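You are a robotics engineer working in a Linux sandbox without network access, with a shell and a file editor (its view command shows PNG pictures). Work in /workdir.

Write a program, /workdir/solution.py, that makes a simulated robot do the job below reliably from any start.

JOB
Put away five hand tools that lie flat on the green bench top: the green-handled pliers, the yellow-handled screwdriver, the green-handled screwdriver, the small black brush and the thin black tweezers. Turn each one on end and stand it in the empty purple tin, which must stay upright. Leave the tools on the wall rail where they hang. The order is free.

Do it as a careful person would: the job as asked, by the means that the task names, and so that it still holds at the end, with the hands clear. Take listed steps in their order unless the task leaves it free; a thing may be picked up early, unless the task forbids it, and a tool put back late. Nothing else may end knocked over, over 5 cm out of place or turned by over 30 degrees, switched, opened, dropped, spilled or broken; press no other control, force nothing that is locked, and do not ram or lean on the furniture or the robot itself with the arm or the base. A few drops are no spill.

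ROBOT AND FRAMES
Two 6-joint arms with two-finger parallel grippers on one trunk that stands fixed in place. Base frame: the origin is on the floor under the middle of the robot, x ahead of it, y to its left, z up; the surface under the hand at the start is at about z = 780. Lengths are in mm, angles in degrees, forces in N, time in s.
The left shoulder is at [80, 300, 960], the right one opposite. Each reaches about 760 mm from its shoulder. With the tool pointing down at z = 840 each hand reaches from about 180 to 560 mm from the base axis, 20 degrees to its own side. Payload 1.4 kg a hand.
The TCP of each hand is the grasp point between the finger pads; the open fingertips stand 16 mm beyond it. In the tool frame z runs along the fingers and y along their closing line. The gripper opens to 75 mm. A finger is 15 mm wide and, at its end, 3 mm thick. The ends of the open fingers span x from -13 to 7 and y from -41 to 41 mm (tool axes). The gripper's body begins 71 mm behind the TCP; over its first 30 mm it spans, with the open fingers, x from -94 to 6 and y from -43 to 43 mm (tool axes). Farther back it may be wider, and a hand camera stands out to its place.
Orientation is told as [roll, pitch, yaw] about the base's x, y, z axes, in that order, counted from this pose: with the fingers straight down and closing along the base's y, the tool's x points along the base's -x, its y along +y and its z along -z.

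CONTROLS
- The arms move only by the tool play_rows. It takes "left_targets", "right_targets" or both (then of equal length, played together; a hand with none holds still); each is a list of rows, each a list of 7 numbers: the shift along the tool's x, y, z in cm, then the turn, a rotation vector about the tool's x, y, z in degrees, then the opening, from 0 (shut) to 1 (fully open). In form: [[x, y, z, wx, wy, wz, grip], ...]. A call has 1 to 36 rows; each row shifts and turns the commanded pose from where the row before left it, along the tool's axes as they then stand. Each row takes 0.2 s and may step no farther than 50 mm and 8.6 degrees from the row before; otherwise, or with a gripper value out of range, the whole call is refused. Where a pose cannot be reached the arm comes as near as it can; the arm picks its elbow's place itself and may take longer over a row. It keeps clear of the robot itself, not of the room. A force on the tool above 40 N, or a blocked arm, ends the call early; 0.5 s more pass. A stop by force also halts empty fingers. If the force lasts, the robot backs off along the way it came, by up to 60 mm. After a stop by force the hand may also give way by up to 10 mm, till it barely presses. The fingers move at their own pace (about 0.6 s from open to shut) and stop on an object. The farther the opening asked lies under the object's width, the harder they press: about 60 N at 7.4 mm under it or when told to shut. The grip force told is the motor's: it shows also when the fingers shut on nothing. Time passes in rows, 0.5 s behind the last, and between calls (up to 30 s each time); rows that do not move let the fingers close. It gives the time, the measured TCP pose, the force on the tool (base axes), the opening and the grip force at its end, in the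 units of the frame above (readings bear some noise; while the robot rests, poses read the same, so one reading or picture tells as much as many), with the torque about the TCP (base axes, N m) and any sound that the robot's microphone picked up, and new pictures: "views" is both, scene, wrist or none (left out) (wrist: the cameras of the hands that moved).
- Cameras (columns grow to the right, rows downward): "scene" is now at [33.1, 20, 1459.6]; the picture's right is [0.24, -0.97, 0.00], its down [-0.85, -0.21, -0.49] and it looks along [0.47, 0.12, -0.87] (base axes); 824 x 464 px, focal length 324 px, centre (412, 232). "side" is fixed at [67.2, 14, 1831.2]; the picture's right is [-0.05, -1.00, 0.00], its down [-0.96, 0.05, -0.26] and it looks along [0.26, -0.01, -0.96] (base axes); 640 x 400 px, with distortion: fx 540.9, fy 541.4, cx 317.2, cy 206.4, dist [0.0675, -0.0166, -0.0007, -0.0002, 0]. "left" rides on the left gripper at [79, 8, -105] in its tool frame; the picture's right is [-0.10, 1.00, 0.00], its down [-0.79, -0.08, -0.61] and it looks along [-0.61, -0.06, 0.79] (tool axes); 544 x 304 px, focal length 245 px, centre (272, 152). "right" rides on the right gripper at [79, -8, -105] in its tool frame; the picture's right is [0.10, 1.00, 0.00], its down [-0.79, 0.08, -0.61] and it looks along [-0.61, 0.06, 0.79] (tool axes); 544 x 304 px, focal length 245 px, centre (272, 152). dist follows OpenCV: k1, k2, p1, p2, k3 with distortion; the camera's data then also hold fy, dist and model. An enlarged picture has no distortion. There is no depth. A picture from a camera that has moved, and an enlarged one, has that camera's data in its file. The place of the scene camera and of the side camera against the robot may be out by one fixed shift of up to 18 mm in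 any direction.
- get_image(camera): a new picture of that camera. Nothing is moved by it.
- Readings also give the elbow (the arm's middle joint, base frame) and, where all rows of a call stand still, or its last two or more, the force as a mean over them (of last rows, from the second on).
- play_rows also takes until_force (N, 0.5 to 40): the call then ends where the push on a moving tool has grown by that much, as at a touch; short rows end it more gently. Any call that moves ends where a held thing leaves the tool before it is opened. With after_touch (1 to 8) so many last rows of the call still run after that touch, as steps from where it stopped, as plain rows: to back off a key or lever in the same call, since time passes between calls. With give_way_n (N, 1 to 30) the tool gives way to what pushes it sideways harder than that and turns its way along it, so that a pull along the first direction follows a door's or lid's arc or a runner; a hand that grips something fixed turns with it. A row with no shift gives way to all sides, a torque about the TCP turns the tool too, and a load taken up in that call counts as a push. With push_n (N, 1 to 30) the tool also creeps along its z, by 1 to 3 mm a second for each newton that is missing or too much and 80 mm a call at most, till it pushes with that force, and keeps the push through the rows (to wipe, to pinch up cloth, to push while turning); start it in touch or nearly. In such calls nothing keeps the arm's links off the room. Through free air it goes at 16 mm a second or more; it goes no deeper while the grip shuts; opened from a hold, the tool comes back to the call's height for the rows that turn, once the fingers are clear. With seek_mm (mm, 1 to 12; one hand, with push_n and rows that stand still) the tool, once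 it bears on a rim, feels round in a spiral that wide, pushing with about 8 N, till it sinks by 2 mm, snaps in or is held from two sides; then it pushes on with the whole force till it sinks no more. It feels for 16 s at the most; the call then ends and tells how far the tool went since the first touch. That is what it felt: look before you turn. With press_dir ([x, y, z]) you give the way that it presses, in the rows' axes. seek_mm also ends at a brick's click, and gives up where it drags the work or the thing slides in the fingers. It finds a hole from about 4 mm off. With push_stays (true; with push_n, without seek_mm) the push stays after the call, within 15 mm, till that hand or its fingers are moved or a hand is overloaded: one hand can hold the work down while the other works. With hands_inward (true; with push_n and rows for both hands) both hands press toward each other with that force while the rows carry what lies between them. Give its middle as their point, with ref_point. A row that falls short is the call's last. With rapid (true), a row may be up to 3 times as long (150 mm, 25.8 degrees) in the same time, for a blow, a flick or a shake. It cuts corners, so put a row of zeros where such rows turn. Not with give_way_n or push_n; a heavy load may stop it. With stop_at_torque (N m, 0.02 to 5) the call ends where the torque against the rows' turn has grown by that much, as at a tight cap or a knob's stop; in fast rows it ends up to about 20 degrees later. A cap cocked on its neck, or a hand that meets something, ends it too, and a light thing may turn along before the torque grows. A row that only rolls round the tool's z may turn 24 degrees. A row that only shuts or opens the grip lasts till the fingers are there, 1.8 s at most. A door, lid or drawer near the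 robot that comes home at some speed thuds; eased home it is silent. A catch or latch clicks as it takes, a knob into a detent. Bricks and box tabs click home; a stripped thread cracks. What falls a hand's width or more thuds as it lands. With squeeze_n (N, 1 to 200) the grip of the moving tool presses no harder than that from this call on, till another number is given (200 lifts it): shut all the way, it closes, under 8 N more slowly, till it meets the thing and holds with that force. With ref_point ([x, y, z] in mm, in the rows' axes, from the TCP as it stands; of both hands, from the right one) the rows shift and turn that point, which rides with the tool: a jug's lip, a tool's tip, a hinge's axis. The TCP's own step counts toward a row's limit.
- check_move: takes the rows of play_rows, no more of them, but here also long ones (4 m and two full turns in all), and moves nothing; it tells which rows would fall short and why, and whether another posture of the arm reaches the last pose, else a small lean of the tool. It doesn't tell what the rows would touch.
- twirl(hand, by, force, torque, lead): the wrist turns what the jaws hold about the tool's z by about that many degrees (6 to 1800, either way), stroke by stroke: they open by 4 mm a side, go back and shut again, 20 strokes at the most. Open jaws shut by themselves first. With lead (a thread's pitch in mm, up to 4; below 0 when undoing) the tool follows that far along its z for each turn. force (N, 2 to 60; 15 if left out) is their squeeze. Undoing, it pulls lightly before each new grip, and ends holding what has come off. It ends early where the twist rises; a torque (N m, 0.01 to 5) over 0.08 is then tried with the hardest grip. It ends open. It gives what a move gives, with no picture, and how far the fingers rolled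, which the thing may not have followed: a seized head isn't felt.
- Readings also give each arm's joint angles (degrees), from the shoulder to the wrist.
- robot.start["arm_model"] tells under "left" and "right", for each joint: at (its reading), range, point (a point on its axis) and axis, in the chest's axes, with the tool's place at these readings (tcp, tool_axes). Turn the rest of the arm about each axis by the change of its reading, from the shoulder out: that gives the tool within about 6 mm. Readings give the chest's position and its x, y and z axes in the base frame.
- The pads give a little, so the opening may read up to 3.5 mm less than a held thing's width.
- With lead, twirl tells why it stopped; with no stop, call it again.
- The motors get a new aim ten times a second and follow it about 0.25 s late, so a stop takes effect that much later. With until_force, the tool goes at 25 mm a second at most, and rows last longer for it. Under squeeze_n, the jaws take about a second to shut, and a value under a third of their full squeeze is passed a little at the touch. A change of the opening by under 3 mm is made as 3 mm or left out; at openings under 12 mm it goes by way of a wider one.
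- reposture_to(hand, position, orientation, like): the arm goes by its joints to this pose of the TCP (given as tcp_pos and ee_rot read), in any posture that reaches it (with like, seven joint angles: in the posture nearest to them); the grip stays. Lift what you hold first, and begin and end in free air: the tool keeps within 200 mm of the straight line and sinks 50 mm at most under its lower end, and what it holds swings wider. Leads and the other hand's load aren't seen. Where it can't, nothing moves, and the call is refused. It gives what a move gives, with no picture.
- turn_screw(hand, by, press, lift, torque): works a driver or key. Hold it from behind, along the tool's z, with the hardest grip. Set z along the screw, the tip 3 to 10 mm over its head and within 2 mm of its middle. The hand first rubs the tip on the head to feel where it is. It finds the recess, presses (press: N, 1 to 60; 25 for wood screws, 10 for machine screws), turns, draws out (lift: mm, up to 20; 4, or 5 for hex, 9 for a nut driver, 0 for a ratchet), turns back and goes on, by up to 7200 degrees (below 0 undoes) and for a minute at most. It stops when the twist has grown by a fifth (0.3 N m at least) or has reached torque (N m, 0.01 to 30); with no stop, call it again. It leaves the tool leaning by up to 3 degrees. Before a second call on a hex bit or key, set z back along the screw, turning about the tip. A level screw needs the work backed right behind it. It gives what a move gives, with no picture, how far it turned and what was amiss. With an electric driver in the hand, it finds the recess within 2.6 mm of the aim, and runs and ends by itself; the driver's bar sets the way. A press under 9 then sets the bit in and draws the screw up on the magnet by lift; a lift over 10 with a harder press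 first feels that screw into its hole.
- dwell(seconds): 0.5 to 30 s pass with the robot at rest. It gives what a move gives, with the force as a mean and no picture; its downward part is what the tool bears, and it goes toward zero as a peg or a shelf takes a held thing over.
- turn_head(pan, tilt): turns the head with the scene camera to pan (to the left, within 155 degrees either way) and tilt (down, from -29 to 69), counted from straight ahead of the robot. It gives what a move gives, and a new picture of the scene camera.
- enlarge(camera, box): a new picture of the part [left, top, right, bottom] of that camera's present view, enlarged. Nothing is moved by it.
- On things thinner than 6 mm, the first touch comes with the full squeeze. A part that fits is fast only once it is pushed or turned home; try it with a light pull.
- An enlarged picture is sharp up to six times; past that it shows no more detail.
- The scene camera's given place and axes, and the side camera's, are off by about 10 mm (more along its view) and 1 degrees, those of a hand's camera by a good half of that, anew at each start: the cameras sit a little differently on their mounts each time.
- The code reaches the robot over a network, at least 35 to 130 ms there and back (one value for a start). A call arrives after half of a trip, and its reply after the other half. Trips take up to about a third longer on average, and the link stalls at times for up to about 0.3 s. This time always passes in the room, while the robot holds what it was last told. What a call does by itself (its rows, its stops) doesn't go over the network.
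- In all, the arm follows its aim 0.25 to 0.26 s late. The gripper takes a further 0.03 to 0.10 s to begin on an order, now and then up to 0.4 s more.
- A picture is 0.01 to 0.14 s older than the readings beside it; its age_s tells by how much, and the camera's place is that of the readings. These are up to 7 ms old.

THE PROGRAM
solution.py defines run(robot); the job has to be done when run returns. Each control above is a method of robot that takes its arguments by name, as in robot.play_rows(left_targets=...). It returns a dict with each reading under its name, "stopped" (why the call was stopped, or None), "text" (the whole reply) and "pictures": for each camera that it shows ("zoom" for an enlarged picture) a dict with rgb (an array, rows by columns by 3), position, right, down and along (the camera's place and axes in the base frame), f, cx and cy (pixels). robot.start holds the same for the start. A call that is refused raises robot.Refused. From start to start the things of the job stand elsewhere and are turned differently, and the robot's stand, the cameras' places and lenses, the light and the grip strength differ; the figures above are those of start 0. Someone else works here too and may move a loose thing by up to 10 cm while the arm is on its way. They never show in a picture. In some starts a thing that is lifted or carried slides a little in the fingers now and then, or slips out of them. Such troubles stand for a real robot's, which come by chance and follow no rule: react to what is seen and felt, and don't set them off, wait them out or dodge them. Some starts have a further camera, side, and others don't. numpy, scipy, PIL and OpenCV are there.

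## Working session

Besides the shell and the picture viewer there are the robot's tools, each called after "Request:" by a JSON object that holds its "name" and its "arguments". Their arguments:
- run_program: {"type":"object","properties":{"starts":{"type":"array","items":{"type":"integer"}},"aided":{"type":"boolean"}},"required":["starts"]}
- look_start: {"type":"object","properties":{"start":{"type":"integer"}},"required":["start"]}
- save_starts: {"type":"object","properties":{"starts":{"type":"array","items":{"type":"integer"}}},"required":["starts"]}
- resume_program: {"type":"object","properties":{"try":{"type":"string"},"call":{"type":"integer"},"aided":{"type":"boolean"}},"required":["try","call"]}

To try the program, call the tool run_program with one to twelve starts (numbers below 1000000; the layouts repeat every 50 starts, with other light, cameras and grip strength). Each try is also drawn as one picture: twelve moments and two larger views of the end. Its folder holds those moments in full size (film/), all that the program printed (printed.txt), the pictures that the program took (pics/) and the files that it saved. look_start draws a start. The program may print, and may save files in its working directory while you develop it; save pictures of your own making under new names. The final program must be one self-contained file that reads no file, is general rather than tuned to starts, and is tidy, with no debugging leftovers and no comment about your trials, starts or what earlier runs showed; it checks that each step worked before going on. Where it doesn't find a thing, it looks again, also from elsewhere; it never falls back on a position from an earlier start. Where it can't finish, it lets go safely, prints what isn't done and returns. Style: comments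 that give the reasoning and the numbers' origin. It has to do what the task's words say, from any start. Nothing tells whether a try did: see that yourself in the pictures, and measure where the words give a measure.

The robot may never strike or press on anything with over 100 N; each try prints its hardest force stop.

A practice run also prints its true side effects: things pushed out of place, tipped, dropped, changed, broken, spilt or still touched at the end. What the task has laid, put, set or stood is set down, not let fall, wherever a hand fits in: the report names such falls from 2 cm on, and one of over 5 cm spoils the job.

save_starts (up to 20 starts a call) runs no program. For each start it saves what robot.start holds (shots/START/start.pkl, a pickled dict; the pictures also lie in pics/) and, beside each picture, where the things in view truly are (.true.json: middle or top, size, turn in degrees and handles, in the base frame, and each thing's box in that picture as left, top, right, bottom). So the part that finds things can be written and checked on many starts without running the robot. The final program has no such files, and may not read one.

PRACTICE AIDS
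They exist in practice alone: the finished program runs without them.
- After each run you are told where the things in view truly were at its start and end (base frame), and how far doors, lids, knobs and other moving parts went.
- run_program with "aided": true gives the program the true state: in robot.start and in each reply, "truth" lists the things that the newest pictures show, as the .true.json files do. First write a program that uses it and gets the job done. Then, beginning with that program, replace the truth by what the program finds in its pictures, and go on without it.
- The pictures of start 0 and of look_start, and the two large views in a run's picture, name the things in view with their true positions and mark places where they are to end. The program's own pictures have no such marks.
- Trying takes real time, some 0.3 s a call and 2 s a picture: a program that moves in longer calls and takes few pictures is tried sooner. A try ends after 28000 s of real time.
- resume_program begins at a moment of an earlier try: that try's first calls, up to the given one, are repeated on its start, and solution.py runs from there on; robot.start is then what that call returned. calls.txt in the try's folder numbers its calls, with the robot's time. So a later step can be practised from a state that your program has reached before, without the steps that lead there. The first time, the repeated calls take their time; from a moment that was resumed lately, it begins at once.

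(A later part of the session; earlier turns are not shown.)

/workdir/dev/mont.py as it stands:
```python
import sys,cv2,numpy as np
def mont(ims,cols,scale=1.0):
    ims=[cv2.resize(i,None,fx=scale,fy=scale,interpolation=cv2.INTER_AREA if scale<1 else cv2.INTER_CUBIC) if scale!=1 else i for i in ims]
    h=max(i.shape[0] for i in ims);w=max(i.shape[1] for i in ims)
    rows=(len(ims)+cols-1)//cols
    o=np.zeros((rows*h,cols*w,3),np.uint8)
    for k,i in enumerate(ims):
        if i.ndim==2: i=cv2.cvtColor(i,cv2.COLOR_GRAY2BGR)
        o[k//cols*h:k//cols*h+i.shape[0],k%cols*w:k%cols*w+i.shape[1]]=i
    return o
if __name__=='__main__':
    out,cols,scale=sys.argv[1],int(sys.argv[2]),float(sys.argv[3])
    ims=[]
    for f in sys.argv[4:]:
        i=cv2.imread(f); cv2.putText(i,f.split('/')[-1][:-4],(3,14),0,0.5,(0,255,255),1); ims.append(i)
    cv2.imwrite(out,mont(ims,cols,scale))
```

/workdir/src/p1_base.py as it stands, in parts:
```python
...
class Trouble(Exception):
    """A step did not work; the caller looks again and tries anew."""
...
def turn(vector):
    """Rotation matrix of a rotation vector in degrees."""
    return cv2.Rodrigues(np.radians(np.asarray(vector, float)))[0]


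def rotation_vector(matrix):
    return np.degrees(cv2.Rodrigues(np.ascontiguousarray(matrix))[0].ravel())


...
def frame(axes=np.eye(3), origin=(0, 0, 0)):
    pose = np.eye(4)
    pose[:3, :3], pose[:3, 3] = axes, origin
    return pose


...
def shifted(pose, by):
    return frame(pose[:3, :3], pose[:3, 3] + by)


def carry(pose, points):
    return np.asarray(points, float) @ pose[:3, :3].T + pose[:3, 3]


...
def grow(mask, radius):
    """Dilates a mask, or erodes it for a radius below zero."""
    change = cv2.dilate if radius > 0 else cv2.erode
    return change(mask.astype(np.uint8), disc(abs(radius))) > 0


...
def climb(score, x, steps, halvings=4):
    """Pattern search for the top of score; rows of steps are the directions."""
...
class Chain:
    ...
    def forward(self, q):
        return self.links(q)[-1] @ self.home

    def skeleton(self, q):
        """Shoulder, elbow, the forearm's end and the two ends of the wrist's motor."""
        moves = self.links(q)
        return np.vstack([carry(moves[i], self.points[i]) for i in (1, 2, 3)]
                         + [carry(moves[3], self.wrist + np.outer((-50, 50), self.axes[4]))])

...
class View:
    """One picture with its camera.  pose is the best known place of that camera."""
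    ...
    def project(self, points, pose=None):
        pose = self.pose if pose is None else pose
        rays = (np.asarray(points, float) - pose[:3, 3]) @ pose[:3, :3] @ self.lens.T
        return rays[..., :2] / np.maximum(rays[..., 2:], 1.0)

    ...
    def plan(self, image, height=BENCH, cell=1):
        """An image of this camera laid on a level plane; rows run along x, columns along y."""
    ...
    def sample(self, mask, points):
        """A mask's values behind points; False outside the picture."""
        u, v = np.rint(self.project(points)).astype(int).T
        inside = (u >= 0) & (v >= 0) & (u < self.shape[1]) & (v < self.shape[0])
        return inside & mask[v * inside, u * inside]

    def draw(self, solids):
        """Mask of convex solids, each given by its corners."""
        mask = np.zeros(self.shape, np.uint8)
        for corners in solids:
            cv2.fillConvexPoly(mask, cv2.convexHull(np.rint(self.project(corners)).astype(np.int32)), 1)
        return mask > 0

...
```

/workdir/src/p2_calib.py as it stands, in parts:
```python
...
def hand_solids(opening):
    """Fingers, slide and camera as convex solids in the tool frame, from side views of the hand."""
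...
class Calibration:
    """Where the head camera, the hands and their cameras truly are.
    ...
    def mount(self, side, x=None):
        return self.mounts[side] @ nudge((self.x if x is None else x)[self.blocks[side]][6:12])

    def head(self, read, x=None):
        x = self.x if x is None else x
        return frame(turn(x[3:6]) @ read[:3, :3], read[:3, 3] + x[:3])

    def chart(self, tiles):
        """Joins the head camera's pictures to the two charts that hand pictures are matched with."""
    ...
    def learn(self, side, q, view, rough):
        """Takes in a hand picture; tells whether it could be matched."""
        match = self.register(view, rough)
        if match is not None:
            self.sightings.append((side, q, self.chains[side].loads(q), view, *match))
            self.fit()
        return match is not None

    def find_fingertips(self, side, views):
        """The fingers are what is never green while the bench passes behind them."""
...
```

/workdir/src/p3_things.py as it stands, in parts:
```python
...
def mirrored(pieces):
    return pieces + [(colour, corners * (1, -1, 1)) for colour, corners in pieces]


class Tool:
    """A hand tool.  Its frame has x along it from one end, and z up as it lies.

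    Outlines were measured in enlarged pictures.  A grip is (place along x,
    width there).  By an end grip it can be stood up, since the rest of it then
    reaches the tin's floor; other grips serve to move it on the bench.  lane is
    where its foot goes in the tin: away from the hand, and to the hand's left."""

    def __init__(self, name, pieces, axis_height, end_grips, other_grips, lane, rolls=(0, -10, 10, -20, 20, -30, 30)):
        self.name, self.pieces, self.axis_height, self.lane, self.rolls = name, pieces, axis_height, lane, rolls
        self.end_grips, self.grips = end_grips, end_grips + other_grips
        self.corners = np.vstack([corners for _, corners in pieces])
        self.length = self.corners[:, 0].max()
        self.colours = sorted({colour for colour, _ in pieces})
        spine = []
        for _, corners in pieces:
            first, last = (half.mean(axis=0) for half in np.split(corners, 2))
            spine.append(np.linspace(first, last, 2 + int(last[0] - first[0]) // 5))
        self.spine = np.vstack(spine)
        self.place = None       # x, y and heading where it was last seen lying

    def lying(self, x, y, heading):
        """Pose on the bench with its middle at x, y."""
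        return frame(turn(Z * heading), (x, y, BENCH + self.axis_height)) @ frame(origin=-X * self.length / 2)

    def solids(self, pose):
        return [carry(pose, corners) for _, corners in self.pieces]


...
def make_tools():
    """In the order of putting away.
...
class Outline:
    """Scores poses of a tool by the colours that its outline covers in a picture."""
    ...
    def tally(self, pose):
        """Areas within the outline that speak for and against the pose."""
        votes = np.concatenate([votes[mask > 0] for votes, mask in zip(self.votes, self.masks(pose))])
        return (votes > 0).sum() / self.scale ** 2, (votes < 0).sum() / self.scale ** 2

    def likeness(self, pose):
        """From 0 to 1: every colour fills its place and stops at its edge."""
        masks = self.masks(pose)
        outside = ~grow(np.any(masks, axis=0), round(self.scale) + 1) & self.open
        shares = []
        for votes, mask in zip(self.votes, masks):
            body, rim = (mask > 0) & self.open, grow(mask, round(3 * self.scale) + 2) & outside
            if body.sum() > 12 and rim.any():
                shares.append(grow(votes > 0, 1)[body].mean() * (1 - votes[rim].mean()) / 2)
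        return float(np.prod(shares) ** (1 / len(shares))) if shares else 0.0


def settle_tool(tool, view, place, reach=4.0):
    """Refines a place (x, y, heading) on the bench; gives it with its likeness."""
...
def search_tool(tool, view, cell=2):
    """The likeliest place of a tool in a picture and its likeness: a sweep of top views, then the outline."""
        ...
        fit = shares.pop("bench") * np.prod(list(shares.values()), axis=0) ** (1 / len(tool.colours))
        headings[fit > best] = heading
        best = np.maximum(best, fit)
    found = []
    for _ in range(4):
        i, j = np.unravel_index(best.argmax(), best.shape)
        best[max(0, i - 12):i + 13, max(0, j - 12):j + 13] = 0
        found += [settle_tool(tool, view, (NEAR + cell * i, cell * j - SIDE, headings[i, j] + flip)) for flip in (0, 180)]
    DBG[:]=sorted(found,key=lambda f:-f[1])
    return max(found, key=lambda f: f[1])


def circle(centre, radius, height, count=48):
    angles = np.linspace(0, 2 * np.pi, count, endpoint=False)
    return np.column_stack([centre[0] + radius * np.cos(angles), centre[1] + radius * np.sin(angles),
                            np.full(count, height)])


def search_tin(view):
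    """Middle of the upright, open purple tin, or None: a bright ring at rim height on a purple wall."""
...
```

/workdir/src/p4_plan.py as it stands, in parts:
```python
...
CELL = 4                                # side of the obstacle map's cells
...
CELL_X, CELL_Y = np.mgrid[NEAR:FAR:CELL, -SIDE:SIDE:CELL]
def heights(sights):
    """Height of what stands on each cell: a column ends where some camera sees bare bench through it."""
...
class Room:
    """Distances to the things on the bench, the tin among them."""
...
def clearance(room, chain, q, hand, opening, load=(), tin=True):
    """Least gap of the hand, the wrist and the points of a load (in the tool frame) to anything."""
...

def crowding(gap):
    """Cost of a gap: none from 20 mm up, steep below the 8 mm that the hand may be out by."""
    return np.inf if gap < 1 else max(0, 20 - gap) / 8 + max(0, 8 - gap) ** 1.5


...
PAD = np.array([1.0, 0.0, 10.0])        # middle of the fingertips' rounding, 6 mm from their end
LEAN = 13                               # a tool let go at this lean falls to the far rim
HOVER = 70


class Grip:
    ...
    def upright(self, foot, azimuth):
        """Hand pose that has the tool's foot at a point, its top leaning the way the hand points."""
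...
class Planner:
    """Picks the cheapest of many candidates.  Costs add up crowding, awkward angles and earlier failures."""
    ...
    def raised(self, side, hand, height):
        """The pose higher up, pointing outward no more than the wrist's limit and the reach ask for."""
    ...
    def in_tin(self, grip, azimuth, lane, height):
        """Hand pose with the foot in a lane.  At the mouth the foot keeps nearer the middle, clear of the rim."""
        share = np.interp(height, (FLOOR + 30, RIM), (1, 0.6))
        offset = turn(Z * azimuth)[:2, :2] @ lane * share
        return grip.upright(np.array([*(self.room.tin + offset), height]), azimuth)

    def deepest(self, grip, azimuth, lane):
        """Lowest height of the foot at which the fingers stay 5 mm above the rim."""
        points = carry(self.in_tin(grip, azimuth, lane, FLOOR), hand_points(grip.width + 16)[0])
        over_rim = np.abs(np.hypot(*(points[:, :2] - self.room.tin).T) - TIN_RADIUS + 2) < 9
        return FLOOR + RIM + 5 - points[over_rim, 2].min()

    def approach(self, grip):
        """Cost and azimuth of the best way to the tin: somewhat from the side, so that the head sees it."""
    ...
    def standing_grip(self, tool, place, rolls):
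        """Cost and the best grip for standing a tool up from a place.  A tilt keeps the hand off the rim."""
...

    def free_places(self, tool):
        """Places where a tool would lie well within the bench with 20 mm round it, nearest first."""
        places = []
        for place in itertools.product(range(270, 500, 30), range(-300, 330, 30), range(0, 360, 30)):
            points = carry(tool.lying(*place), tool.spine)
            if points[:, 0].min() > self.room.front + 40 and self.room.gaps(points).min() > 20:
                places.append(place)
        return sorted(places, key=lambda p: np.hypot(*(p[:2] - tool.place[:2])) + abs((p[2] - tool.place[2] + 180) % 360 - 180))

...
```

```bash
cd /workdir; python3 - <<'E'
s=open('src/p3_things.py').read()
s=s.replace("    DBG[:]=sorted(found,key=lambda f:-f[1])\n","")
s=s.replace("""        return float(np.prod(shares) ** (1 / len(shares))) if shares else 0.0
""","""        shown = self.view.sample(self.view.open, carry(pose, self.tool.spine)).mean()
        return float(np.prod(shares) ** (1 / len(shares)) * min(1, shown / 0.3)) if shares else 0.0
""")
open('src/p3_things.py','w').write(s)
s=open('src/p4_plan.py').read()
s=s.replace('''    def free_places(self, tool):''','''    def showing(self, grip, azimuth, overview):
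        """A pose near the tin in which the head sees the held tool against bare bench, and the tin as well."""
        chain, inward = self.calibration.chains[grip.side], 1 if grip.side == "right" else -1
        spine = carry(grip.held, grip.tool.spine)
        weights = 1 + 2 * (np.linalg.norm(spine - grip.foot, axis=1) < 30)      # the foot matters most
        backdrop, best = grow(overview.bare, -8), (np.inf, None)
        for x, y, height, swing in itertools.product(range(-240, 1, 40), range(-160, 161, 40), (BENCH + 60, RIM + 30), (0, 20)):
            hand = grip.upright(np.array([*(self.room.tin + (x, y)), height]), azimuth + inward * swing)
            cost = np.hypot(x, y) / 100 + swing / 40 + self.cost(grip.side, hand, grip.width, spine)
            points = carry(hand, spine)
            if cost + 8 * np.average(~overview.sample(backdrop, points), weights=weights) < best[0]:
                free = ~overview.draw(arm_solids(chain, self.calibration.joints(grip.side, hand), hand, grip.width))
                cost += 8 * np.average(~overview.sample(backdrop & free, points), weights=weights)
                cost += 3 * (~overview.sample(free, circle(self.room.tin, TIN_RADIUS + 15, RIM))).mean()
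                best = min(best, (cost, hand), key=lambda option: option[0])
        return best[1]

    def route(self, side, start, goal, opening, load=()):
        """Joint path between two postures, arched as high as it takes to pass everything."""
        chain = self.calibration.chains[side]
        share = np.linspace(0, 1, 25)[:, None]
        options = []
        for arch in (0, 10, 20, 30, 45):
            path = start + (goal - start) * share + arch * np.sin(np.pi * share) ** 0.6 * RAISING
            path = np.clip(path, np.minimum(chain.low + 5, start), np.maximum(chain.high - 5, start))
            gaps = np.array([clearance(self.room, chain, q, self.calibration.hand(side, q), opening, load) for q in path])
            # On the way the arm trails its aim, so it wants 30 mm; at the ends it has what it has.
            wanted = np.minimum(30, np.minimum(gaps[0] + 100 * share[:, 0], gaps[-1] + 100 * share[::-1, 0]))
            options.append((max(0, (wanted - gaps).max()) + arch / 10, arch, path))
            if options[-1][0] < arch / 10 + 1:
                break
        return min(options)[2][1:]

    def free_places(self, tool):''')
s=s.replace('''def crowding(gap):''','''def arm_solids(chain, q, hand, opening):
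    """The hand and the arm's links as convex solids in the base frame."""
    cube = np.array(list(itertools.product((-42, 42), repeat=3)))
    joints = chain.skeleton(q)
    return ([carry(hand, corners) for corners in hand_solids(opening)]
            + [np.vstack([a + cube, b + cube]) for a, b in zip(joints, joints[1:])])


def crowding(gap):''')
s=s.replace("HOVER = 70\n","HOVER = 70\nRAISING = np.array([0, -0.6, -0.7, 0.5, 0, 0])      # a turn of the joints that lifts the hand\n")
open('src/p4_plan.py','w').write(s)
E
cat > src/p5_arm.py <<'E'


# ---------------------------------------------------------------- moving an arm

# Postures, alike for both arms since their joints are mirrored.
PARKED = np.array([-50, 5, 75, 70, 90, 0.0])        # out to the side, clear of the head's sight
READY = np.array([10, 15, 75, 70, 90, 0.0])         # high over the bench
# Postures for calibrating: the hand camera sees the bench, and every joint goes through its working range.
SURVEY = np.array([[0, 22, 78, 72, 90, 0], [12, 38, 54, 74, 72, 95], [22, 30, 74, 68, 112, -100],
                   [45, 26, 74, 70, 90, 0], [60, 30, 76, 46, 140, -85], [32, 22, 88, 30, 70, 95]], float)
FRICTION = np.array([0.1, 0.7, 0.7, 0.3, 0.3, 0.2])     # how far each joint stops short of its aim


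class Arm:
    """Rows move the commanded pose, not the measured one, so the arm keeps track of its own aim."""

    def __init__(self, robot, readings, calibration, side):
        self.robot, self.readings, self.calibration, self.side = robot, readings, calibration, side
        self.chain = calibration.chains[side]
        self.aim, self.slack, self.opening = self.q, np.zeros(6), 75

    @property
    def q(self):
        return np.array(self.readings[f"{self.side}_joint angles"])[self.chain.real]

    @property
    def pose(self):
        return self.calibration.hand(self.side, self.q)

    @property
    def width(self):
        return self.readings[f"{self.side}_grip_width"]

    def play(self, rows, **options):
        """Gives the reason why the rows were stopped, or None."""
        rows = [[float(value) for value in row] for row in rows]
        for first in range(0, len(rows), 36):
            reply = self.robot.play_rows(**{f"{self.side}_targets": rows[first:first + 36]}, **options)
            self.readings.update(reply)
            if reply["stopped"]:
                break
        # After a stop, or a row that fell short, the robot aims where the hand has got to.
        if reply["stopped"] or np.abs(self.aim - self.q).max() > 8:
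            self.aim, self.slack = self.q, np.zeros(6)
        return reply["stopped"]

    def follow(self, path, pace=1.0, opening=None, **options):
        """Goes through joint readings, at up to pace times 40 mm and 7 degrees a row."""
        aims = [self.aim]
        for step in np.diff([self.q, *path], axis=0):
            slack = np.where(np.abs(step) > 0.08, FRICTION * np.sign(step), self.slack)
            aims.append(aims[-1] + step + slack - self.slack)
            self.slack = slack
        aims = np.vstack([aims[0]] + [np.linspace(a, b, 2 + int(np.abs(b - a).max() / 3))[1:] for a, b in zip(aims, aims[1:])])

        def steps(joints):
            poses = [self.chain.forward(q) for q in joints]
            moves = [np.linalg.inv(a) @ b for a, b in zip(poses, poses[1:])]
            return np.array([[*move[:3, 3] / 10, *rotation_vector(move[:3, :3])] for move in moves])

        sizes = np.linalg.norm(steps(aims).reshape(-1, 2, 3), axis=2) / (4 * pace, 7 * pace)
        progress = np.concatenate([[0], np.cumsum(sizes.max(axis=1) + 1e-6)])
        marks = np.linspace(0, progress[-1], 2 + int(progress[-1]))
        rows = steps(np.column_stack([np.interp(marks, progress, joint) for joint in aims.T]))
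        opening = self.opening if opening is None else opening
        grips = np.linspace(self.opening, opening, len(rows) + 1)[1:] / 75
        self.aim, self.opening = aims[-1], opening
        return self.play([*np.column_stack([rows, grips]), [0] * 6 + [opening / 75]], **options)

    def travel(self, path, pace=1.0):
        """A move through free air, which nothing should stop."""
        stopped = self.follow(path, pace)
        if stopped or np.abs(self.q - path[-1]).max() > 7:
            raise Trouble(f"the {self.side} arm did not get there: {stopped or 'out of reach'}")

    def joints(self, pose):
        q = None if pose is None else self.calibration.joints(self.side, pose, margin=2)
        if q is None:
            raise Trouble(f"a pose is out of the {self.side} arm's reach")
        return q

    def line(self, pose):
        """Joint path along which the hand goes straight to a pose."""
        start = self.pose
        shift, spin = pose[:3, 3] - start[:3, 3], rotation_vector(pose[:3, :3] @ start[:3, :3].T)
        path = [self.calibration.joints(self.side, frame(turn(spin * t) @ start[:3, :3], start[:3, 3] + shift * t), margin=0)
                for t in np.linspace(0, 1, 2 + int(np.linalg.norm(shift) / 15))[1:-1]]
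        return [q for q in path if q is not None] + [self.joints(pose)]

    def settle(self, pose, within=2.0):
        """Makes up for what the soft joints left over."""
        for _ in range(3):
            miss = np.linalg.inv(pose) @ self.pose
            if np.linalg.norm(miss[:3, 3]) < within and np.linalg.norm(rotation_vector(miss[:3, :3])) < within:
                break
            self.travel([self.joints(pose)])

    def set_opening(self, opening):
        self.opening = opening
        return self.play([[0] * 6 + [opening / 75]] * 2)

    def picture(self):
        """The hand camera's view, with the fingers masked."""
        view = View(self.robot.get_image(camera=self.side)["pictures"][self.side])
        self.calibration.mounts.setdefault(self.side, np.linalg.inv(self.chain.forward(self.q)) @ view.read)
        view.pose = self.calibration.mount(self.side)
        # Until the fingertips have been found, the camera's place on the hand is unsure by some 20 pixels.
        view.open = ~grow(view.draw(hand_solids(round(self.width))[:-2]), 5 if self.side in self.calibration.tips else 22)
        view.pose = self.pose @ view.pose
        return view
E
cat > src/p6_job.py <<'E'


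# ---------------------------------------------------------------- the job

SURE = 0.7      # likeness from which a tool counts as found; hose, seam and boards stay under it


def box(xs, ys, zs=(BENCH,)):
    return np.array(list(itertools.product(xs, ys, zs)), float)


def tin_solid(tin, wider=0, higher=0):
    return np.vstack([circle(tin, TIN_RADIUS + wider, height) for height in (BENCH, RIM + higher)])


class Job:
    def __init__(self, robot):
        self.robot, self.calibration = robot, Calibration(robot.start)
        readings = dict(robot.start)
        self.arms = {side: Arm(robot, readings, self.calibration, side) for side in ("left", "right")}
        self.tools, self.stood, self.failures = make_tools(), [], []
        self.head = self.first = self.overview = self.clutter = self.height = self.front = self.tin = self.planner = None

    # ------------------------------------------------------------ looking

    def look(self, points):
        """An enlarged picture from the head that holds the points."""
        pixels = np.clip(self.head.project(points), 0, self.head.shape[::-1])
        corners = [int(value) for value in (*pixels.min(axis=0), *pixels.max(axis=0))]
        view = View(self.robot.enlarge(camera="scene", box=corners)["pictures"]["zoom"])
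        view.pose = self.calibration.head(view.read)
        return view

    def look_over(self):
        """Always the same part of the picture, so that pixels can be compared."""
        self.overview = self.look(box((200, 800), (-420, 420)))

    def look_past(self, arm, points):
        view = self.look(points)
        view.open = ~grow(view.draw(arm_solids(arm.chain, arm.q, arm.pose, round(arm.width))), round(view.lens[0, 0] / 120))
        return view

    def sweep(self, arm):
        """Pictures of the bench from an arm's survey postures, with their joint readings."""
        shots = []
        arm.travel([READY])
        for posture in SURVEY:
            arm.travel([posture])
            shots.append((arm.q, arm.picture()))
        arm.travel([READY, PARKED])
        return shots

    def survey(self):
        """Calibrates both arms and maps what stands on the bench."""
        for arm in self.arms.values():
            arm.travel([*arm.line(shifted(arm.pose, 90 * Z)), PARKED])
        self.head = View(self.robot.turn_head(pan=0, tilt=58)["pictures"]["scene"])
        tiles = [self.look(box(xs, ys)) for xs in ((170, 460), (440, 800)) for ys in ((-20, SIDE), (-SIDE, 20))]
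        self.calibration.chart(tiles)
        shots = {side: self.sweep(arm) for side, arm in self.arms.items()}
        for side in self.arms:
            if sum(self.calibration.learn(side, q, view, rough=True) for q, view in shots[side]) < 2:
                raise Trouble(f"the {side} hand's pictures do not match the head's")
            self.calibration.find_fingertips(side, [view for _, view in shots[side]])
        self.calibration.chart(tiles)
        views = list(tiles)
        for side in self.arms:
            for q, view in shots[side]:
                view.pose = self.calibration.hand(side, q) @ self.calibration.mount(side)
                views.append(view)
        self.height = heights([(view, view.bare & view.open) for view in views])
        self.look_over()
        self.first = self.overview
        self.front = NEAR + np.argmax(self.first.plan(self.first.bare)[:, 200:-200].mean(axis=1) > 0.5)

    def find_tin(self):
        self.tin = search_tin(self.overview)
        if self.tin is None:
            for arm in self.arms.values():
                found = [tin for tin in (search_tin(view) for _, view in self.sweep(arm)) if tin is not None]
                if len(found) > 1:
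                    self.tin = np.median(found, axis=0)
                    return
            raise Trouble("no upright purple tin is to be seen")

    def find_tools(self):
        """Updates the places of all tools, also of those that should be in the tin by now.

        The plainest tools go first and are then masked: the brush's handle would pass for the tweezers."""
        view = self.overview
        view.open = ~view.draw([tin_solid(self.tin, 20 * bool(self.stood), 45 * bool(self.stood))])
        if self.clutter is not None:
            view.open &= ~self.clutter
        for tool in sorted(self.tools, key=lambda t: ("dark" in t.colours, "dull" in t.colours, len(t.pieces) < 4)):
            place, likeness = (None, 0) if tool.place is None else settle_tool(tool, view, tool.place)
            if likeness < SURE + 0.1 and (tool not in self.stood[:-1] or len(self.stood) == len(self.tools)):
                place, likeness = search_tool(tool, view)
            tool.place = place if likeness > SURE else None
            if tool.place is not None:
                view.open &= ~grow(view.draw(tool.solids(tool.lying(*place))), 3)
                if tool in self.stood:
                    self.stood.remove(tool)
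        if self.clutter is None and all(tool.place is not None for tool in self.tools):
            self.clutter = ~view.bare & view.open       # whatever else lies there is never a tool later on

    def find_from_hands(self, tool):
        """The head cannot see behind tall things, so the hands look from both sides."""
        for arm in self.arms.values():
            found = []
            for _, view in self.sweep(arm):
                others = [s for t in self.tools if t.place is not None for s in t.solids(t.lying(*t.place))]
                view.open &= ~grow(view.draw(others + [tin_solid(self.tin, 20, 45)]), 3)
                found.append(search_tool(tool, view))
            for (a, one), (b, other) in itertools.combinations(found, 2):
                if min(one, other) > SURE - 0.1 and np.hypot(*(a - b)[:2]) < 12:
                    tool.place = a if one > other else b
                    return
        raise Trouble(f"the {tool.name} cannot be found")

    def map_room(self, tool):
        """Plans with the bench as it is now, less the tool that is to be taken."""
        view = self.overview
        target = grow(view.draw(tool.solids(tool.lying(*tool.place))), 4)
        self.height[np.hypot(CELL_X - self.tin[0], CELL_Y - self.tin[1]) < TIN_RADIUS + 10] = 0
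        # What has come to a new place is known from the head alone, so it counts as tall as it could be.
        new = grow(grow(self.first.bare & ~view.bare & ~view.draw([tin_solid(self.tin, 25, 50)]), -2), 8)
        height = np.where(view.plan(new, BENCH, CELL) > 0.5, np.inf, self.height)
        height = np.minimum(height, heights([(view, view.bare | target)]))
        self.planner = Planner(self.calibration, Room(height, self.front, self.tin, bool(self.stood)), self.failures)

    # ------------------------------------------------------------ taking up and laying down

    def go(self, arm, q, grip=None):
        load = () if grip is None else carry(grip.held, grip.tool.spine)
        arm.travel(self.planner.route(arm.side, arm.q, q, round(arm.width), load), pace=1 if grip is None else 0.7)

    def go_upright(self, arm, hand, levels):
        """Straight up or down, through heights above a pose."""
        arm.travel([arm.joints(self.planner.raised(arm.side, hand, level)) for level in levels], pace=0.4)

    def sight(self, arm, tool, learn):
        """Corrects the tool's place from the hand camera, whose errors are the fingers' own."""
        view = arm.picture()
        if learn and self.calibration.learn(arm.side, arm.q, view, rough=False):
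            view.pose = arm.pose @ self.calibration.mount(arm.side)
        place, likeness = settle_tool(tool, view, tool.place, 6 if learn else 3)
        moved = np.hypot(*(place - tool.place)[:2]) > 25 or abs(place[2] - tool.place[2]) > 15
        if likeness < SURE - 0.2 or moved:
            raise Trouble(f"the {tool.name} is not where it was")
        tool.place = place

    def touch_down(self, arm, hand):
        """Sets the fingertips on the bench.  Aiming 5 mm too deep presses with some 3 N, the joints being soft."""
        for _ in range(2):
            stopped = arm.follow(arm.line(shifted(hand, -5 * Z)), pace=0.2, until_force=10)
            if arm.pose[2, 3] - hand[2, 3] < 4:
                return
        if arm.pose[2, 3] - hand[2, 3] > 7:
            raise Trouble(f"the fingers did not reach the bench: {stopped or 'they stay above it'}")

    def take(self, grip):
        arm, tool = self.arms[grip.side], grip.tool
        arm.travel([READY])
        hover = self.planner.raised(arm.side, grip.hand(tool.place), HOVER)
        self.go(arm, arm.joints(hover))
        self.sight(arm, tool, learn=True)
        arm.set_opening(grip.opening)
        self.go_upright(arm, grip.hand(tool.place), (HOVER - 10, 40, 22))
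        self.sight(arm, tool, learn=False)
        hand = shifted(grip.hand(tool.place), Z * grip.sink)
        arm.settle(self.planner.raised(arm.side, hand, 18))
        self.touch_down(arm, hand)
        # Closing in two steps centres the tool gently, and gives a leaning hand time to sink.
        arm.follow([arm.joints(shifted(arm.pose, -Z * grip.sink))], pace=0.05, opening=max(grip.width + 6, 13))
        arm.set_opening(0)
        if abs(arm.width + 1.5 - grip.width) > 5:
            raise Trouble(f"the fingers closed to {arm.width:.0f} mm on the {tool.name}")
        self.go_upright(arm, grip.hand(tool.place), (15, 30, 50, HOVER))

    def lay_down(self, grip, place):
        arm, hand = self.arms[grip.side], grip.hand(place)
        self.go(arm, arm.joints(self.planner.raised(arm.side, hand, HOVER)), grip)
        self.go_upright(arm, hand, (50, 35, 20))
        self.touch_down(arm, hand)
        arm.follow([arm.joints(shifted(arm.pose, Z * grip.sink))], pace=0.05, opening=grip.width + 14)
        grip.tool.place = np.array(place, float)
        self.go_upright(arm, hand, (15, 30, 50, HOVER))

    # ------------------------------------------------------------ standing a tool in the tin

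    def examine(self, arm, grip):
        """Measures how the tool hangs in the fingers, and where the tin is now."""
        tool, hand = grip.tool, arm.pose
        ends = carry(hand @ grip.held, [0 * X, tool.length * X])
        view = self.look_past(arm, np.vstack([end + box((-50, 50), (-50, 50), (0,)) for end in ends]))
        outline = Outline(tool, view, hand @ grip.held, 90, before=self.overview)
        pad = frame(origin=PAD)

        def pose(x):
            """x: the hand's own error, the tool's swing between the pads and across them, and its slide."""
            swing = pad @ frame(turn((0, x[3], x[4]))) @ np.linalg.inv(pad)
            return shifted(hand, x[:3]) @ swing @ grip.held @ frame(origin=x[5] * X)

        def score(x):
            return outline.score(pose(x)) - 8 * np.sum((x / (3, 3, 3, 15, 2, 8)) ** 2)

        start = max((np.array([0, 0, 0, swing, 0, slide], float) for swing in range(-45, 46, 2) for slide in (-14, 0, 14)), key=score)
        steps = np.vstack([np.diag([3, 3, 3, 2, 2, 4]), [3, 0, 0, 1.3, 0, 0], [3, 0, 0, -1.3, 0, 0], [0, 3, 0, 1.3, 0, 0], [0, 3, 0, -1.3, 0, 0]])
        x, _ = climb(score, start, steps, 3)
        agree, disagree = outline.tally(pose(x))
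        if agree < max(100, disagree):
            raise Trouble(f"the {tool.name} is not seen in the hand")
        grip.held = np.linalg.inv(hand) @ pose(x)

    def check_tin(self, arm):
        """Someone may have moved the tin; tells whether it is where the plan has it."""
        view = self.look_past(arm, tin_solid(self.tin, 110))
        tin = search_tin(view)
        if tin is None:
            if view.sample(view.open, circle(self.tin, TIN_RADIUS, RIM)).mean() < 0.6:
                return True         # the arm is in the way, and it was seen a moment ago
            raise Trouble("the tin is not to be seen")
        moved = np.linalg.norm(tin - self.tin)
        self.tin = self.planner.room.tin = tin
        return moved < 8

    def lower(self, arm, grip, azimuth, lane):
        """Lowers the tool till it meets something; gives how far its foot then is above where it should get."""
        bottom = max(FLOOR - 3, self.planner.deepest(grip, azimuth, lane))
        mouth = self.planner.in_tin(grip, azimuth, lane, RIM + 12)
        arm.travel(arm.line(mouth), pace=0.4)
        arm.settle(mouth)
        for height in np.linspace(RIM + 12, bottom, 5)[1:]:
            for _ in range(2):      # the joints' friction alone may trip the stop once
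                arm.follow(arm.line(self.planner.in_tin(grip, azimuth, lane, height)), pace=0.2, until_force=7)
                foot = carry(arm.pose, grip.foot)[2]
                if foot < height + 5:
                    break
            else:
                break
        return foot - bottom

    def stand(self, grip):
        arm, tool = self.arms[grip.side], grip.tool
        self.go(arm, arm.joints(self.planner.showing(grip, self.planner.approach(grip)[1], self.overview)), grip)
        self.examine(arm, grip)
        self.check_tin(arm)
        for _ in range(3):
            cost, azimuth = self.planner.approach(grip)
            if cost == np.inf:
                raise Trouble(f"the {tool.name} hangs so that it cannot be put in")
            self.go(arm, arm.joints(self.planner.in_tin(grip, azimuth, tool.lane, RIM + 65)), grip)
            if self.check_tin(arm):
                break
        else:
            raise Trouble("the tin keeps moving")
        for shift in ((0, 0), (3, 11), (3, -11), (12, 0)):
            lane = np.add(tool.lane, shift)
            if self.lower(arm, grip, azimuth, lane) < 14:
                break
            arm.travel(arm.line(self.planner.in_tin(grip, azimuth, lane, RIM + 25)), pace=0.4)
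        else:
            raise Trouble(f"the {tool.name} does not go down to the tin's floor")
        arm.set_opening(grip.width + 16)
        self.stood.append(tool)
        tool.place, self.planner.room.stocked = None, True
        back = shifted(arm.pose, -50 * arm.pose[:3, 2] + 15 * Z)
        arm.travel(arm.line(back), pace=0.3)
        arm.travel(arm.line(shifted(back, 60 * Z)), pace=0.6)

    # ------------------------------------------------------------ the whole

    def withdraw(self, arm):
        if np.abs(arm.q - PARKED).max() > 10:
            self.go(arm, READY)
            arm.travel([PARKED])
        arm.set_opening(75)

    def put_away(self, tool):
        """One attempt: stands the tool in the tin, or else brings it to where that can be done."""
        if tool.place is None:
            self.find_from_hands(tool)
        self.map_room(tool)
        cost, grip = self.planner.standing_grip(tool, tool.place, tool.rolls)
        goal = None
        if cost > 5:
            fetch = self.planner.fetch(tool)
            if fetch[0] + 3 < cost:
                _, grip, goal = fetch
        if grip is None:
            raise Trouble(f"there is no room to get at the {tool.name}")
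        arm = self.arms[grip.side]
        try:
            self.take(grip)
            if goal is None:
                self.stand(grip)
            else:
                self.lay_down(grip, goal)
        except Trouble:
            self.failures.append(grip)
            raise
        finally:
            self.withdraw(arm)

    def work(self):
        self.survey()
        for _ in range(9):
            self.find_tin()
            self.find_tools()
            waiting = [tool for tool in self.tools if tool not in self.stood]
            if not waiting:
                break
            self.put_away(waiting[0])
            self.look_over()


def run(robot):
    job = Job(robot)
    try:
        job.work()
    except Trouble as trouble:
        print(trouble)
    for tool in job.tools:
        if tool not in job.stood:
            print(f"Not done: the {tool.name} is not in the tin.")
E
cat > dev/debug.py <<'E'


# ======== development hooks (never in the final program)
import time as _time, os as _os, sys as _sys, threading as _th, traceback as _tb, pickle as _pk
np.set_printoptions(suppress=True, precision=1, linewidth=200)
class _Proxy:
    def __init__(s, r): s.r, s.start, s.Refused, s.t, s.n, s.truth = r, r.start, r.Refused, 0, 0, {}
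    def __getattr__(s, name):
        def call(**kw):
            rep = getattr(s.r, name)(**kw); s.n += 1; s.t = rep.get('time_s', s.t)
            if rep.get('stopped'): _log('  STOP', rep['stopped'][:150])
            if 'truth' in rep: s.truth = rep['truth']
            return rep
        return call
_P = None; _LOG = open('log.txt', 'w'); _N = [0]; _BRIEF = []
def _log(*a):
    print('%5.0f c%d' % (_P.t, _P.n), *a, file=_LOG, flush=True)
def _wrap(cls, name, before=None, after=None):
    f = getattr(cls, name) if not isinstance(cls, dict) else cls[name]
    def g(*a, **k):
        if before: before(*a, **k)
        try: r = f(*a, **k)
        except Trouble as e:
            if not getattr(e, 'told', 0): e.told = 1; _log('  TROUBLE in', name, e); _BRIEF.append('T:' + str(e)[:60])
            raise
        if after: after(r, *a, **k)
        return r
    if isinstance(cls, dict): cls[name] = g
    else: setattr(cls, name, g)
def _save(tag, view, solids=(), more=()):
    im = view.rgb[..., ::-1].copy(); im[~view.open] = im[~view.open] // 2 + np.array([60, 0, 0], np.uint8)
    for group, col in ((more, (255, 255, 0)), (solids, (0, 0, 255))):
        for c in group: cv2.polylines(im, [cv2.convexHull(np.rint(view.project(c)).astype(np.int32))], True, col)
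    _N[0] += 1; cv2.imwrite('d%02d_%s.jpg' % (_N[0], tag), im)
def _g(g): return None if g is None else (g.tool.name[:8], g.side, g.along, g.sense, g.tilt, g.roll)
_LAST = {}
def _settled(r, tool, view, place, reach=4.0):
    if view.shape[0] < 400 and reach != 4.0:
        _log('  sight', r[0], 'moved', r[0] - place, 'like %.2f' % r[1]); _save('sight_' + tool.name[:5], view, tool.solids(tool.lying(*r[0])))
_wrap(globals(), 'settle_tool', after=_settled)
_wrap(globals(), 'search_tool', after=lambda r, t, v: _log('  search', t.name[:8], r[0], '%.2f' % r[1]))
_wrap(globals(), 'search_tin', after=lambda r, v: (_log('  tin', r), _save('tin', v, [] if r is None else [circle(r, 38, RIM)])))
_wrap(Calibration, 'learn', after=lambda r, c, side, q, v, rough: r or _log('  no match', side))
_wrap(Planner, 'fetch', after=lambda r, *a: _log('  fetch %.1f' % r[0], _g(r[1]), r[2]))
_wrap(Job, 'survey', after=lambda r, j: _log('survey', j.calibration.x[:6], 'cpu %.0f' % _time.process_time()))
_wrap(Job, 'put_away', before=lambda j, t: _log('PUT', t.name, t.place))
_wrap(Job, 'take', before=lambda j, g: (_log(' take', _g(g)), _BRIEF.append(g.tool.name[:3] + g.side[0].upper())), after=lambda r, j, g: _log('  lifted, width', j.arms[g.side].width))
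_wrap(Job, 'touch_down', after=lambda r, j, a, h: _log('  down: miss', a.pose[:3, 3] - h[:3, 3], a.readings[a.side + '_force']))
_wrap(Job, 'lay_down', before=lambda j, g, p: (_log(' lay', p), _BRIEF.append('lay')))
_wrap(Job, 'stand', after=lambda r, j, g: (_log(' stood'), _BRIEF.append('ok')))
_wrap(Job, 'look_past', after=lambda r, *a: _LAST.update(view=r))
_wrap(Outline, 'tally', after=lambda r, o, p: (_log('  tally', np.array(r)), _save('hand_' + o.tool.name[:5], o.view, o.tool.solids(p), o.tool.solids(_LAST['nominal']))))
def _exam(r, j, a, g):
    d = np.linalg.inv(_LAST['nominal']) @ a.pose @ g.held
    _log('  examined: foot moved', carry(a.pose, g.foot) - _LAST['foot'], 'turn', rotation_vector(d[:3, :3]), 'foot', carry(a.pose, g.foot), 'q', a.q)
_wrap(Job, 'examine', before=lambda j, a, g: _LAST.update(nominal=a.pose @ g.held, foot=carry(a.pose, g.foot)), after=_exam)
_wrap(Job, 'lower', after=lambda r, j, a, g, az, lane: _log('  lowered: left %.1f' % r, 'az %.0f' % az, lane, 'foot', carry(a.pose, g.foot) - (*j.tin, BENCH), a.readings[a.side + '_force']))
_run = run
def run(robot):
    global _P
    _P = _Proxy(robot); main = _th.get_ident()
    def kill():
        print('WATCHDOG'); _tb.print_stack(_sys._current_frames()[main], file=_sys.stdout); _sys.stdout.flush(); _os._exit(1)
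    t = _th.Timer(WATCHDOG, kill); t.daemon = True; t.start()
    try: _run(_P)
    finally: print(' '.join(_BRIEF), '| t %.0f calls %d cpu %.0f' % (_P.t, _P.n, _time.process_time()))
WATCHDOG = 2400
E
cat > build.sh <<'E'
#!/bin/sh
# ./build.sh        -> solution.py with development hooks ; ./build.sh final -> without
cd /workdir; if [ "$1" = final ]; then cat src/p*.py > solution.py; else cat src/p*.py dev/debug.py $1 > solution.py; fi
python3 -m py_compile solution.py && python3 -m pyflakes solution.py 2>/dev/null; wc -l solution.py
E
chmod +x build.sh; ./build.sh
```

```text
1412 solution.py
```

Request:
{"name": "run_program", "arguments": {"starts": [8]}}

```text
start 8: the program ran to its end; ended at 175 s after 91 calls; force stops 0; side effects: none; picture: runs/006_start8/film.png
truly, at the start (base frame, mm): flat pliers middle [442.0, -237.0, 785.0], turned -180.0 degrees; tool tin middle [588.0, 38.0, 837.0], turned -78.0 degrees; anti-static brush middle [465.0, -57.0, 786.0], turned 91.0 degrees; cross-head screwdriver middle [400.0, -74.0, 789.0], turned -180.0 degrees; cross-head screwdriver middle [380.0, -254.0, 789.0], turned -180.0 degrees; tweezers middle [558.0, 264.0, 784.0], turned 5.0 degrees; supply board middle [380.0, 300.0, 789.0], turned -100.0 degrees; flat pliers moving half middle [413.0, -248.0, 785.0], turned to 0.0 degrees (shut 0.0, open 25.0); splicer battery middle [530.0, 350.0, 826.0], turned -90.0 degrees; hot air hose middle [522.0, -360.0, 795.0]; foam swab middle [464.0, 198.0, 784.0], turned -80.0 degrees; tweezers sprung leg middle [558.0, 270.0, 784.0], turned to -0.0 degrees (shut 0.0, open 4.0); cooling fan module middle [430.0, 475.0, 794.0], turned -150.0 degrees; cooling fan rotor middle [440.0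, 480.0, 796.0], turned to -0.0 degrees (shut 0.0, open 360.0); suspect fuse middle [321.0, 135.0, 785.0], turned -70.0 degrees; label tape middle [580.0, -320.0, 789.0], turned 180.0 degrees
truly, at the end (base frame, mm): flat pliers middle [602.0, 50.0, 853.0], turned 149.0 degrees; tool tin middle [587.0, 41.0, 837.0], turned -75.0 degrees; anti-static brush middle [465.0, -57.0, 786.0], turned 91.0 degrees; cross-head screwdriver middle [400.0, -74.0, 789.0], turned -180.0 degrees; cross-head screwdriver middle [380.0, -254.0, 789.0], turned -180.0 degrees; tweezers middle [558.0, 264.0, 784.0], turned 5.0 degrees; spare driver chuck middle [311.0, -545.0, 808.0], turned to -0.0 degrees (shut 0.0, open 360.0); spare driver trigger middle [385.0, -596.0, 808.0], slid to -0.0 (shut 0.0, open 6.0); spare cordless driver middle [398.0, -606.0, 808.0], turned 177.0 degrees; red test probe middle [300.0, 604.0, 785.0], turned -90.0 degrees; black test probe middle [330.0, 604.0, 785.0], turned -90.0 degrees; microscope power key middle [600.0, 591.0, 1009.0], slid to -0.0 (shut 0.0, open 3.0); spare driver direction slider middle [445.0, -521.0, 808.0], slid to 0.0 (shut 0.0, open 14.0); rubber foot middle [300.0, -735.0, 789.0], turned -80.0 degrees; cooling fan rotor middle [440.0, 480.0, 796.0], turned to -0.0 degrees (shut 0.0, open 360.0); cooling fan module middle [430.0, 475.0, 794.0], turned -150.0 degrees
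truly, parts that move: flat pliers moving half turns from 0 (shut) to 25 (open) degrees: 0 at the start, 0 to 0 on the way, -0 at the end; tweezers sprung leg turns from 0 (shut) to 4 (open) degrees: -0 at the start, -0 to -0 on the way, -0 at the end; cooling fan rotor turns from 0 (shut) to 360 (open) degrees: -0 at the start, -0 to -0 on the way, -0 at the end; spare driver direction slider slides from 0 (shut) to 14 (open) mm: 0 at the start, 0 to 0 on the way, 0 at the end; spare driver chuck turns from 0 (shut) to 360 (open) degrees: -0 at the start, -0 to -0 on the way, -0 at the end; hot air station power switch turns from -7 (shut) to 7 (open) degrees: -7 at the start, -7 to -7 on the way, -7 at the end; spare driver trigger slides from 0 (shut) to 6 (open) mm: -0 at the start, -0 to -0 on the way, -0 at the end; microscope power key slides from 0 (shut) to 3 (open) mm: -0 at the start, -0 to -0 on the way, -0 at the end
the fingers closed to 0 mm on the tweezers
Not done: the tweezers is not in the tin.
Not done: the brush is not in the tin.
Not done: the green-handled screwdriver is not in the tin.
Not done: the yellow-handled screwdriver is not in the tin.
pliR ok tweL T:the fingers closed to 0 mm on the tweezers | t 176 calls 91 cpu 21
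```

```bash
cd /workdir/runs/006_start8; cat log.txt; ls; python3 ../../dev/mont.py ../../v/a.png 3 0.8 d*.jpg
```

```text
   76 c35   no match left
   76 c35   no match right
   76 c35   no match right
   76 c36 survey [ -7.    8.1 -12.7  -0.4   0.4   0.1] cpu 8
   76 c36   tin [581.2  45. ]
   76 c36   search pliers [ 427.  -228.8  271.3] 0.93
   76 c36   search green-ha [ 377.8 -249.   270.7] 0.91
   76 c36   search yellow-h [395.5 -68.  270.7] 0.94
   76 c36   search brush [460.  -51.   91.5] 0.89
   76 c36   search tweezers [545.2 272.5   6. ] 0.94
   76 c36 PUT pliers [ 427.  -228.8  271.3]
   76 c36  take ('pliers', 'right', 28, 1, 10, 0)
   97 c39   sight [ 428.2 -229.8  270.4] moved [ 1.2 -1.1 -0.9] like 0.98
  100 c42   sight [ 428.9 -231.   270. ] moved [ 0.8 -1.1 -0.4] like 0.97
  106 c46   STOP stopped in row 7 (right hand): the force on the tool changed by as much as was asked; the commanded pose now lies on the row's line, as far along as t
  106 c46   down: miss [-3.3 -1.7  2.8] [-0.3, -0.1, 1.8]
  110 c49   lifted, width 16.7
  115 c51   tally [1285.9  270.4]
  115 c51   examined: foot moved [ 3.3 -1.6  2. ] turn [ 0. -1. -0.] foot [ 496.2 -117.5  836.9] q [ 12.8  16.8 112.9  -8.3  54.4 -17.6]
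  115 c52   tin [581.4  44.6]
  118 c54   tin [581.2  44.6]
  124 c59   STOP stopped in row 2 (right hand): the force on the tool changed by as much as was asked; the commanded pose now lies on the row's line, as far along as t
  126 c60   STOP stopped in row 3 (right hand): the force on the tool changed by as much as was asked; the commanded pose now lies on the row's line, as far along as t
  126 c60   lowered: left 103.7 az 53 [-6  0] foot [ -8.7  -8.5 117.1] [-2.5, -1.0, 0.6]
  138 c69   lowered: left 1.1 az 53 [-3 11] foot [-9.9  3.1 14.5] [-0.9, -1.0, 0.8]
  143 c72  stood
  150 c76   tin [580.6  47.4]
  150 c76   search pliers [ 395.  -248.3   79.1] 0.38
  150 c76 PUT tweezers [552.1 273.2   8. ]
  150 c76   fetch 2.4 ('tweezers', 'left', 107, -1, -20, 10) (360, 120, 60)
  150 c76  take ('tweezers', 'left', 107, -1, -20, 10)
  158 c79   sight [560.5 272.8   5.3] moved [ 8.4 -0.3 -2.7] like 0.80
  162 c82   sight [575.4 274.6   5.6] moved [14.9  1.8  0.3] like 0.83
  166 c86   STOP stopped in row 3 (left hand): the force on the tool changed by as much as was asked; the commanded pose now lies on the row's line, as far along as th
  166 c86   down: miss [ 0.6 -0.4  1.5] [-4.0, 0.0, 0.0]
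  169 c88   TROUBLE in take the fingers closed to 0 mm on the tweezers
calls.txt
d01_tin.jpg
d02_sight_plier.jpg
d03_sight_plier.jpg
d04_hand_plier.jpg
d05_tin.jpg
d06_tin.jpg
d07_tin.jpg
d08_sight_tweez.jpg
d09_sight_tweez.jpg
film
film.png
log.txt
pics
printed.txt
solution.py
```

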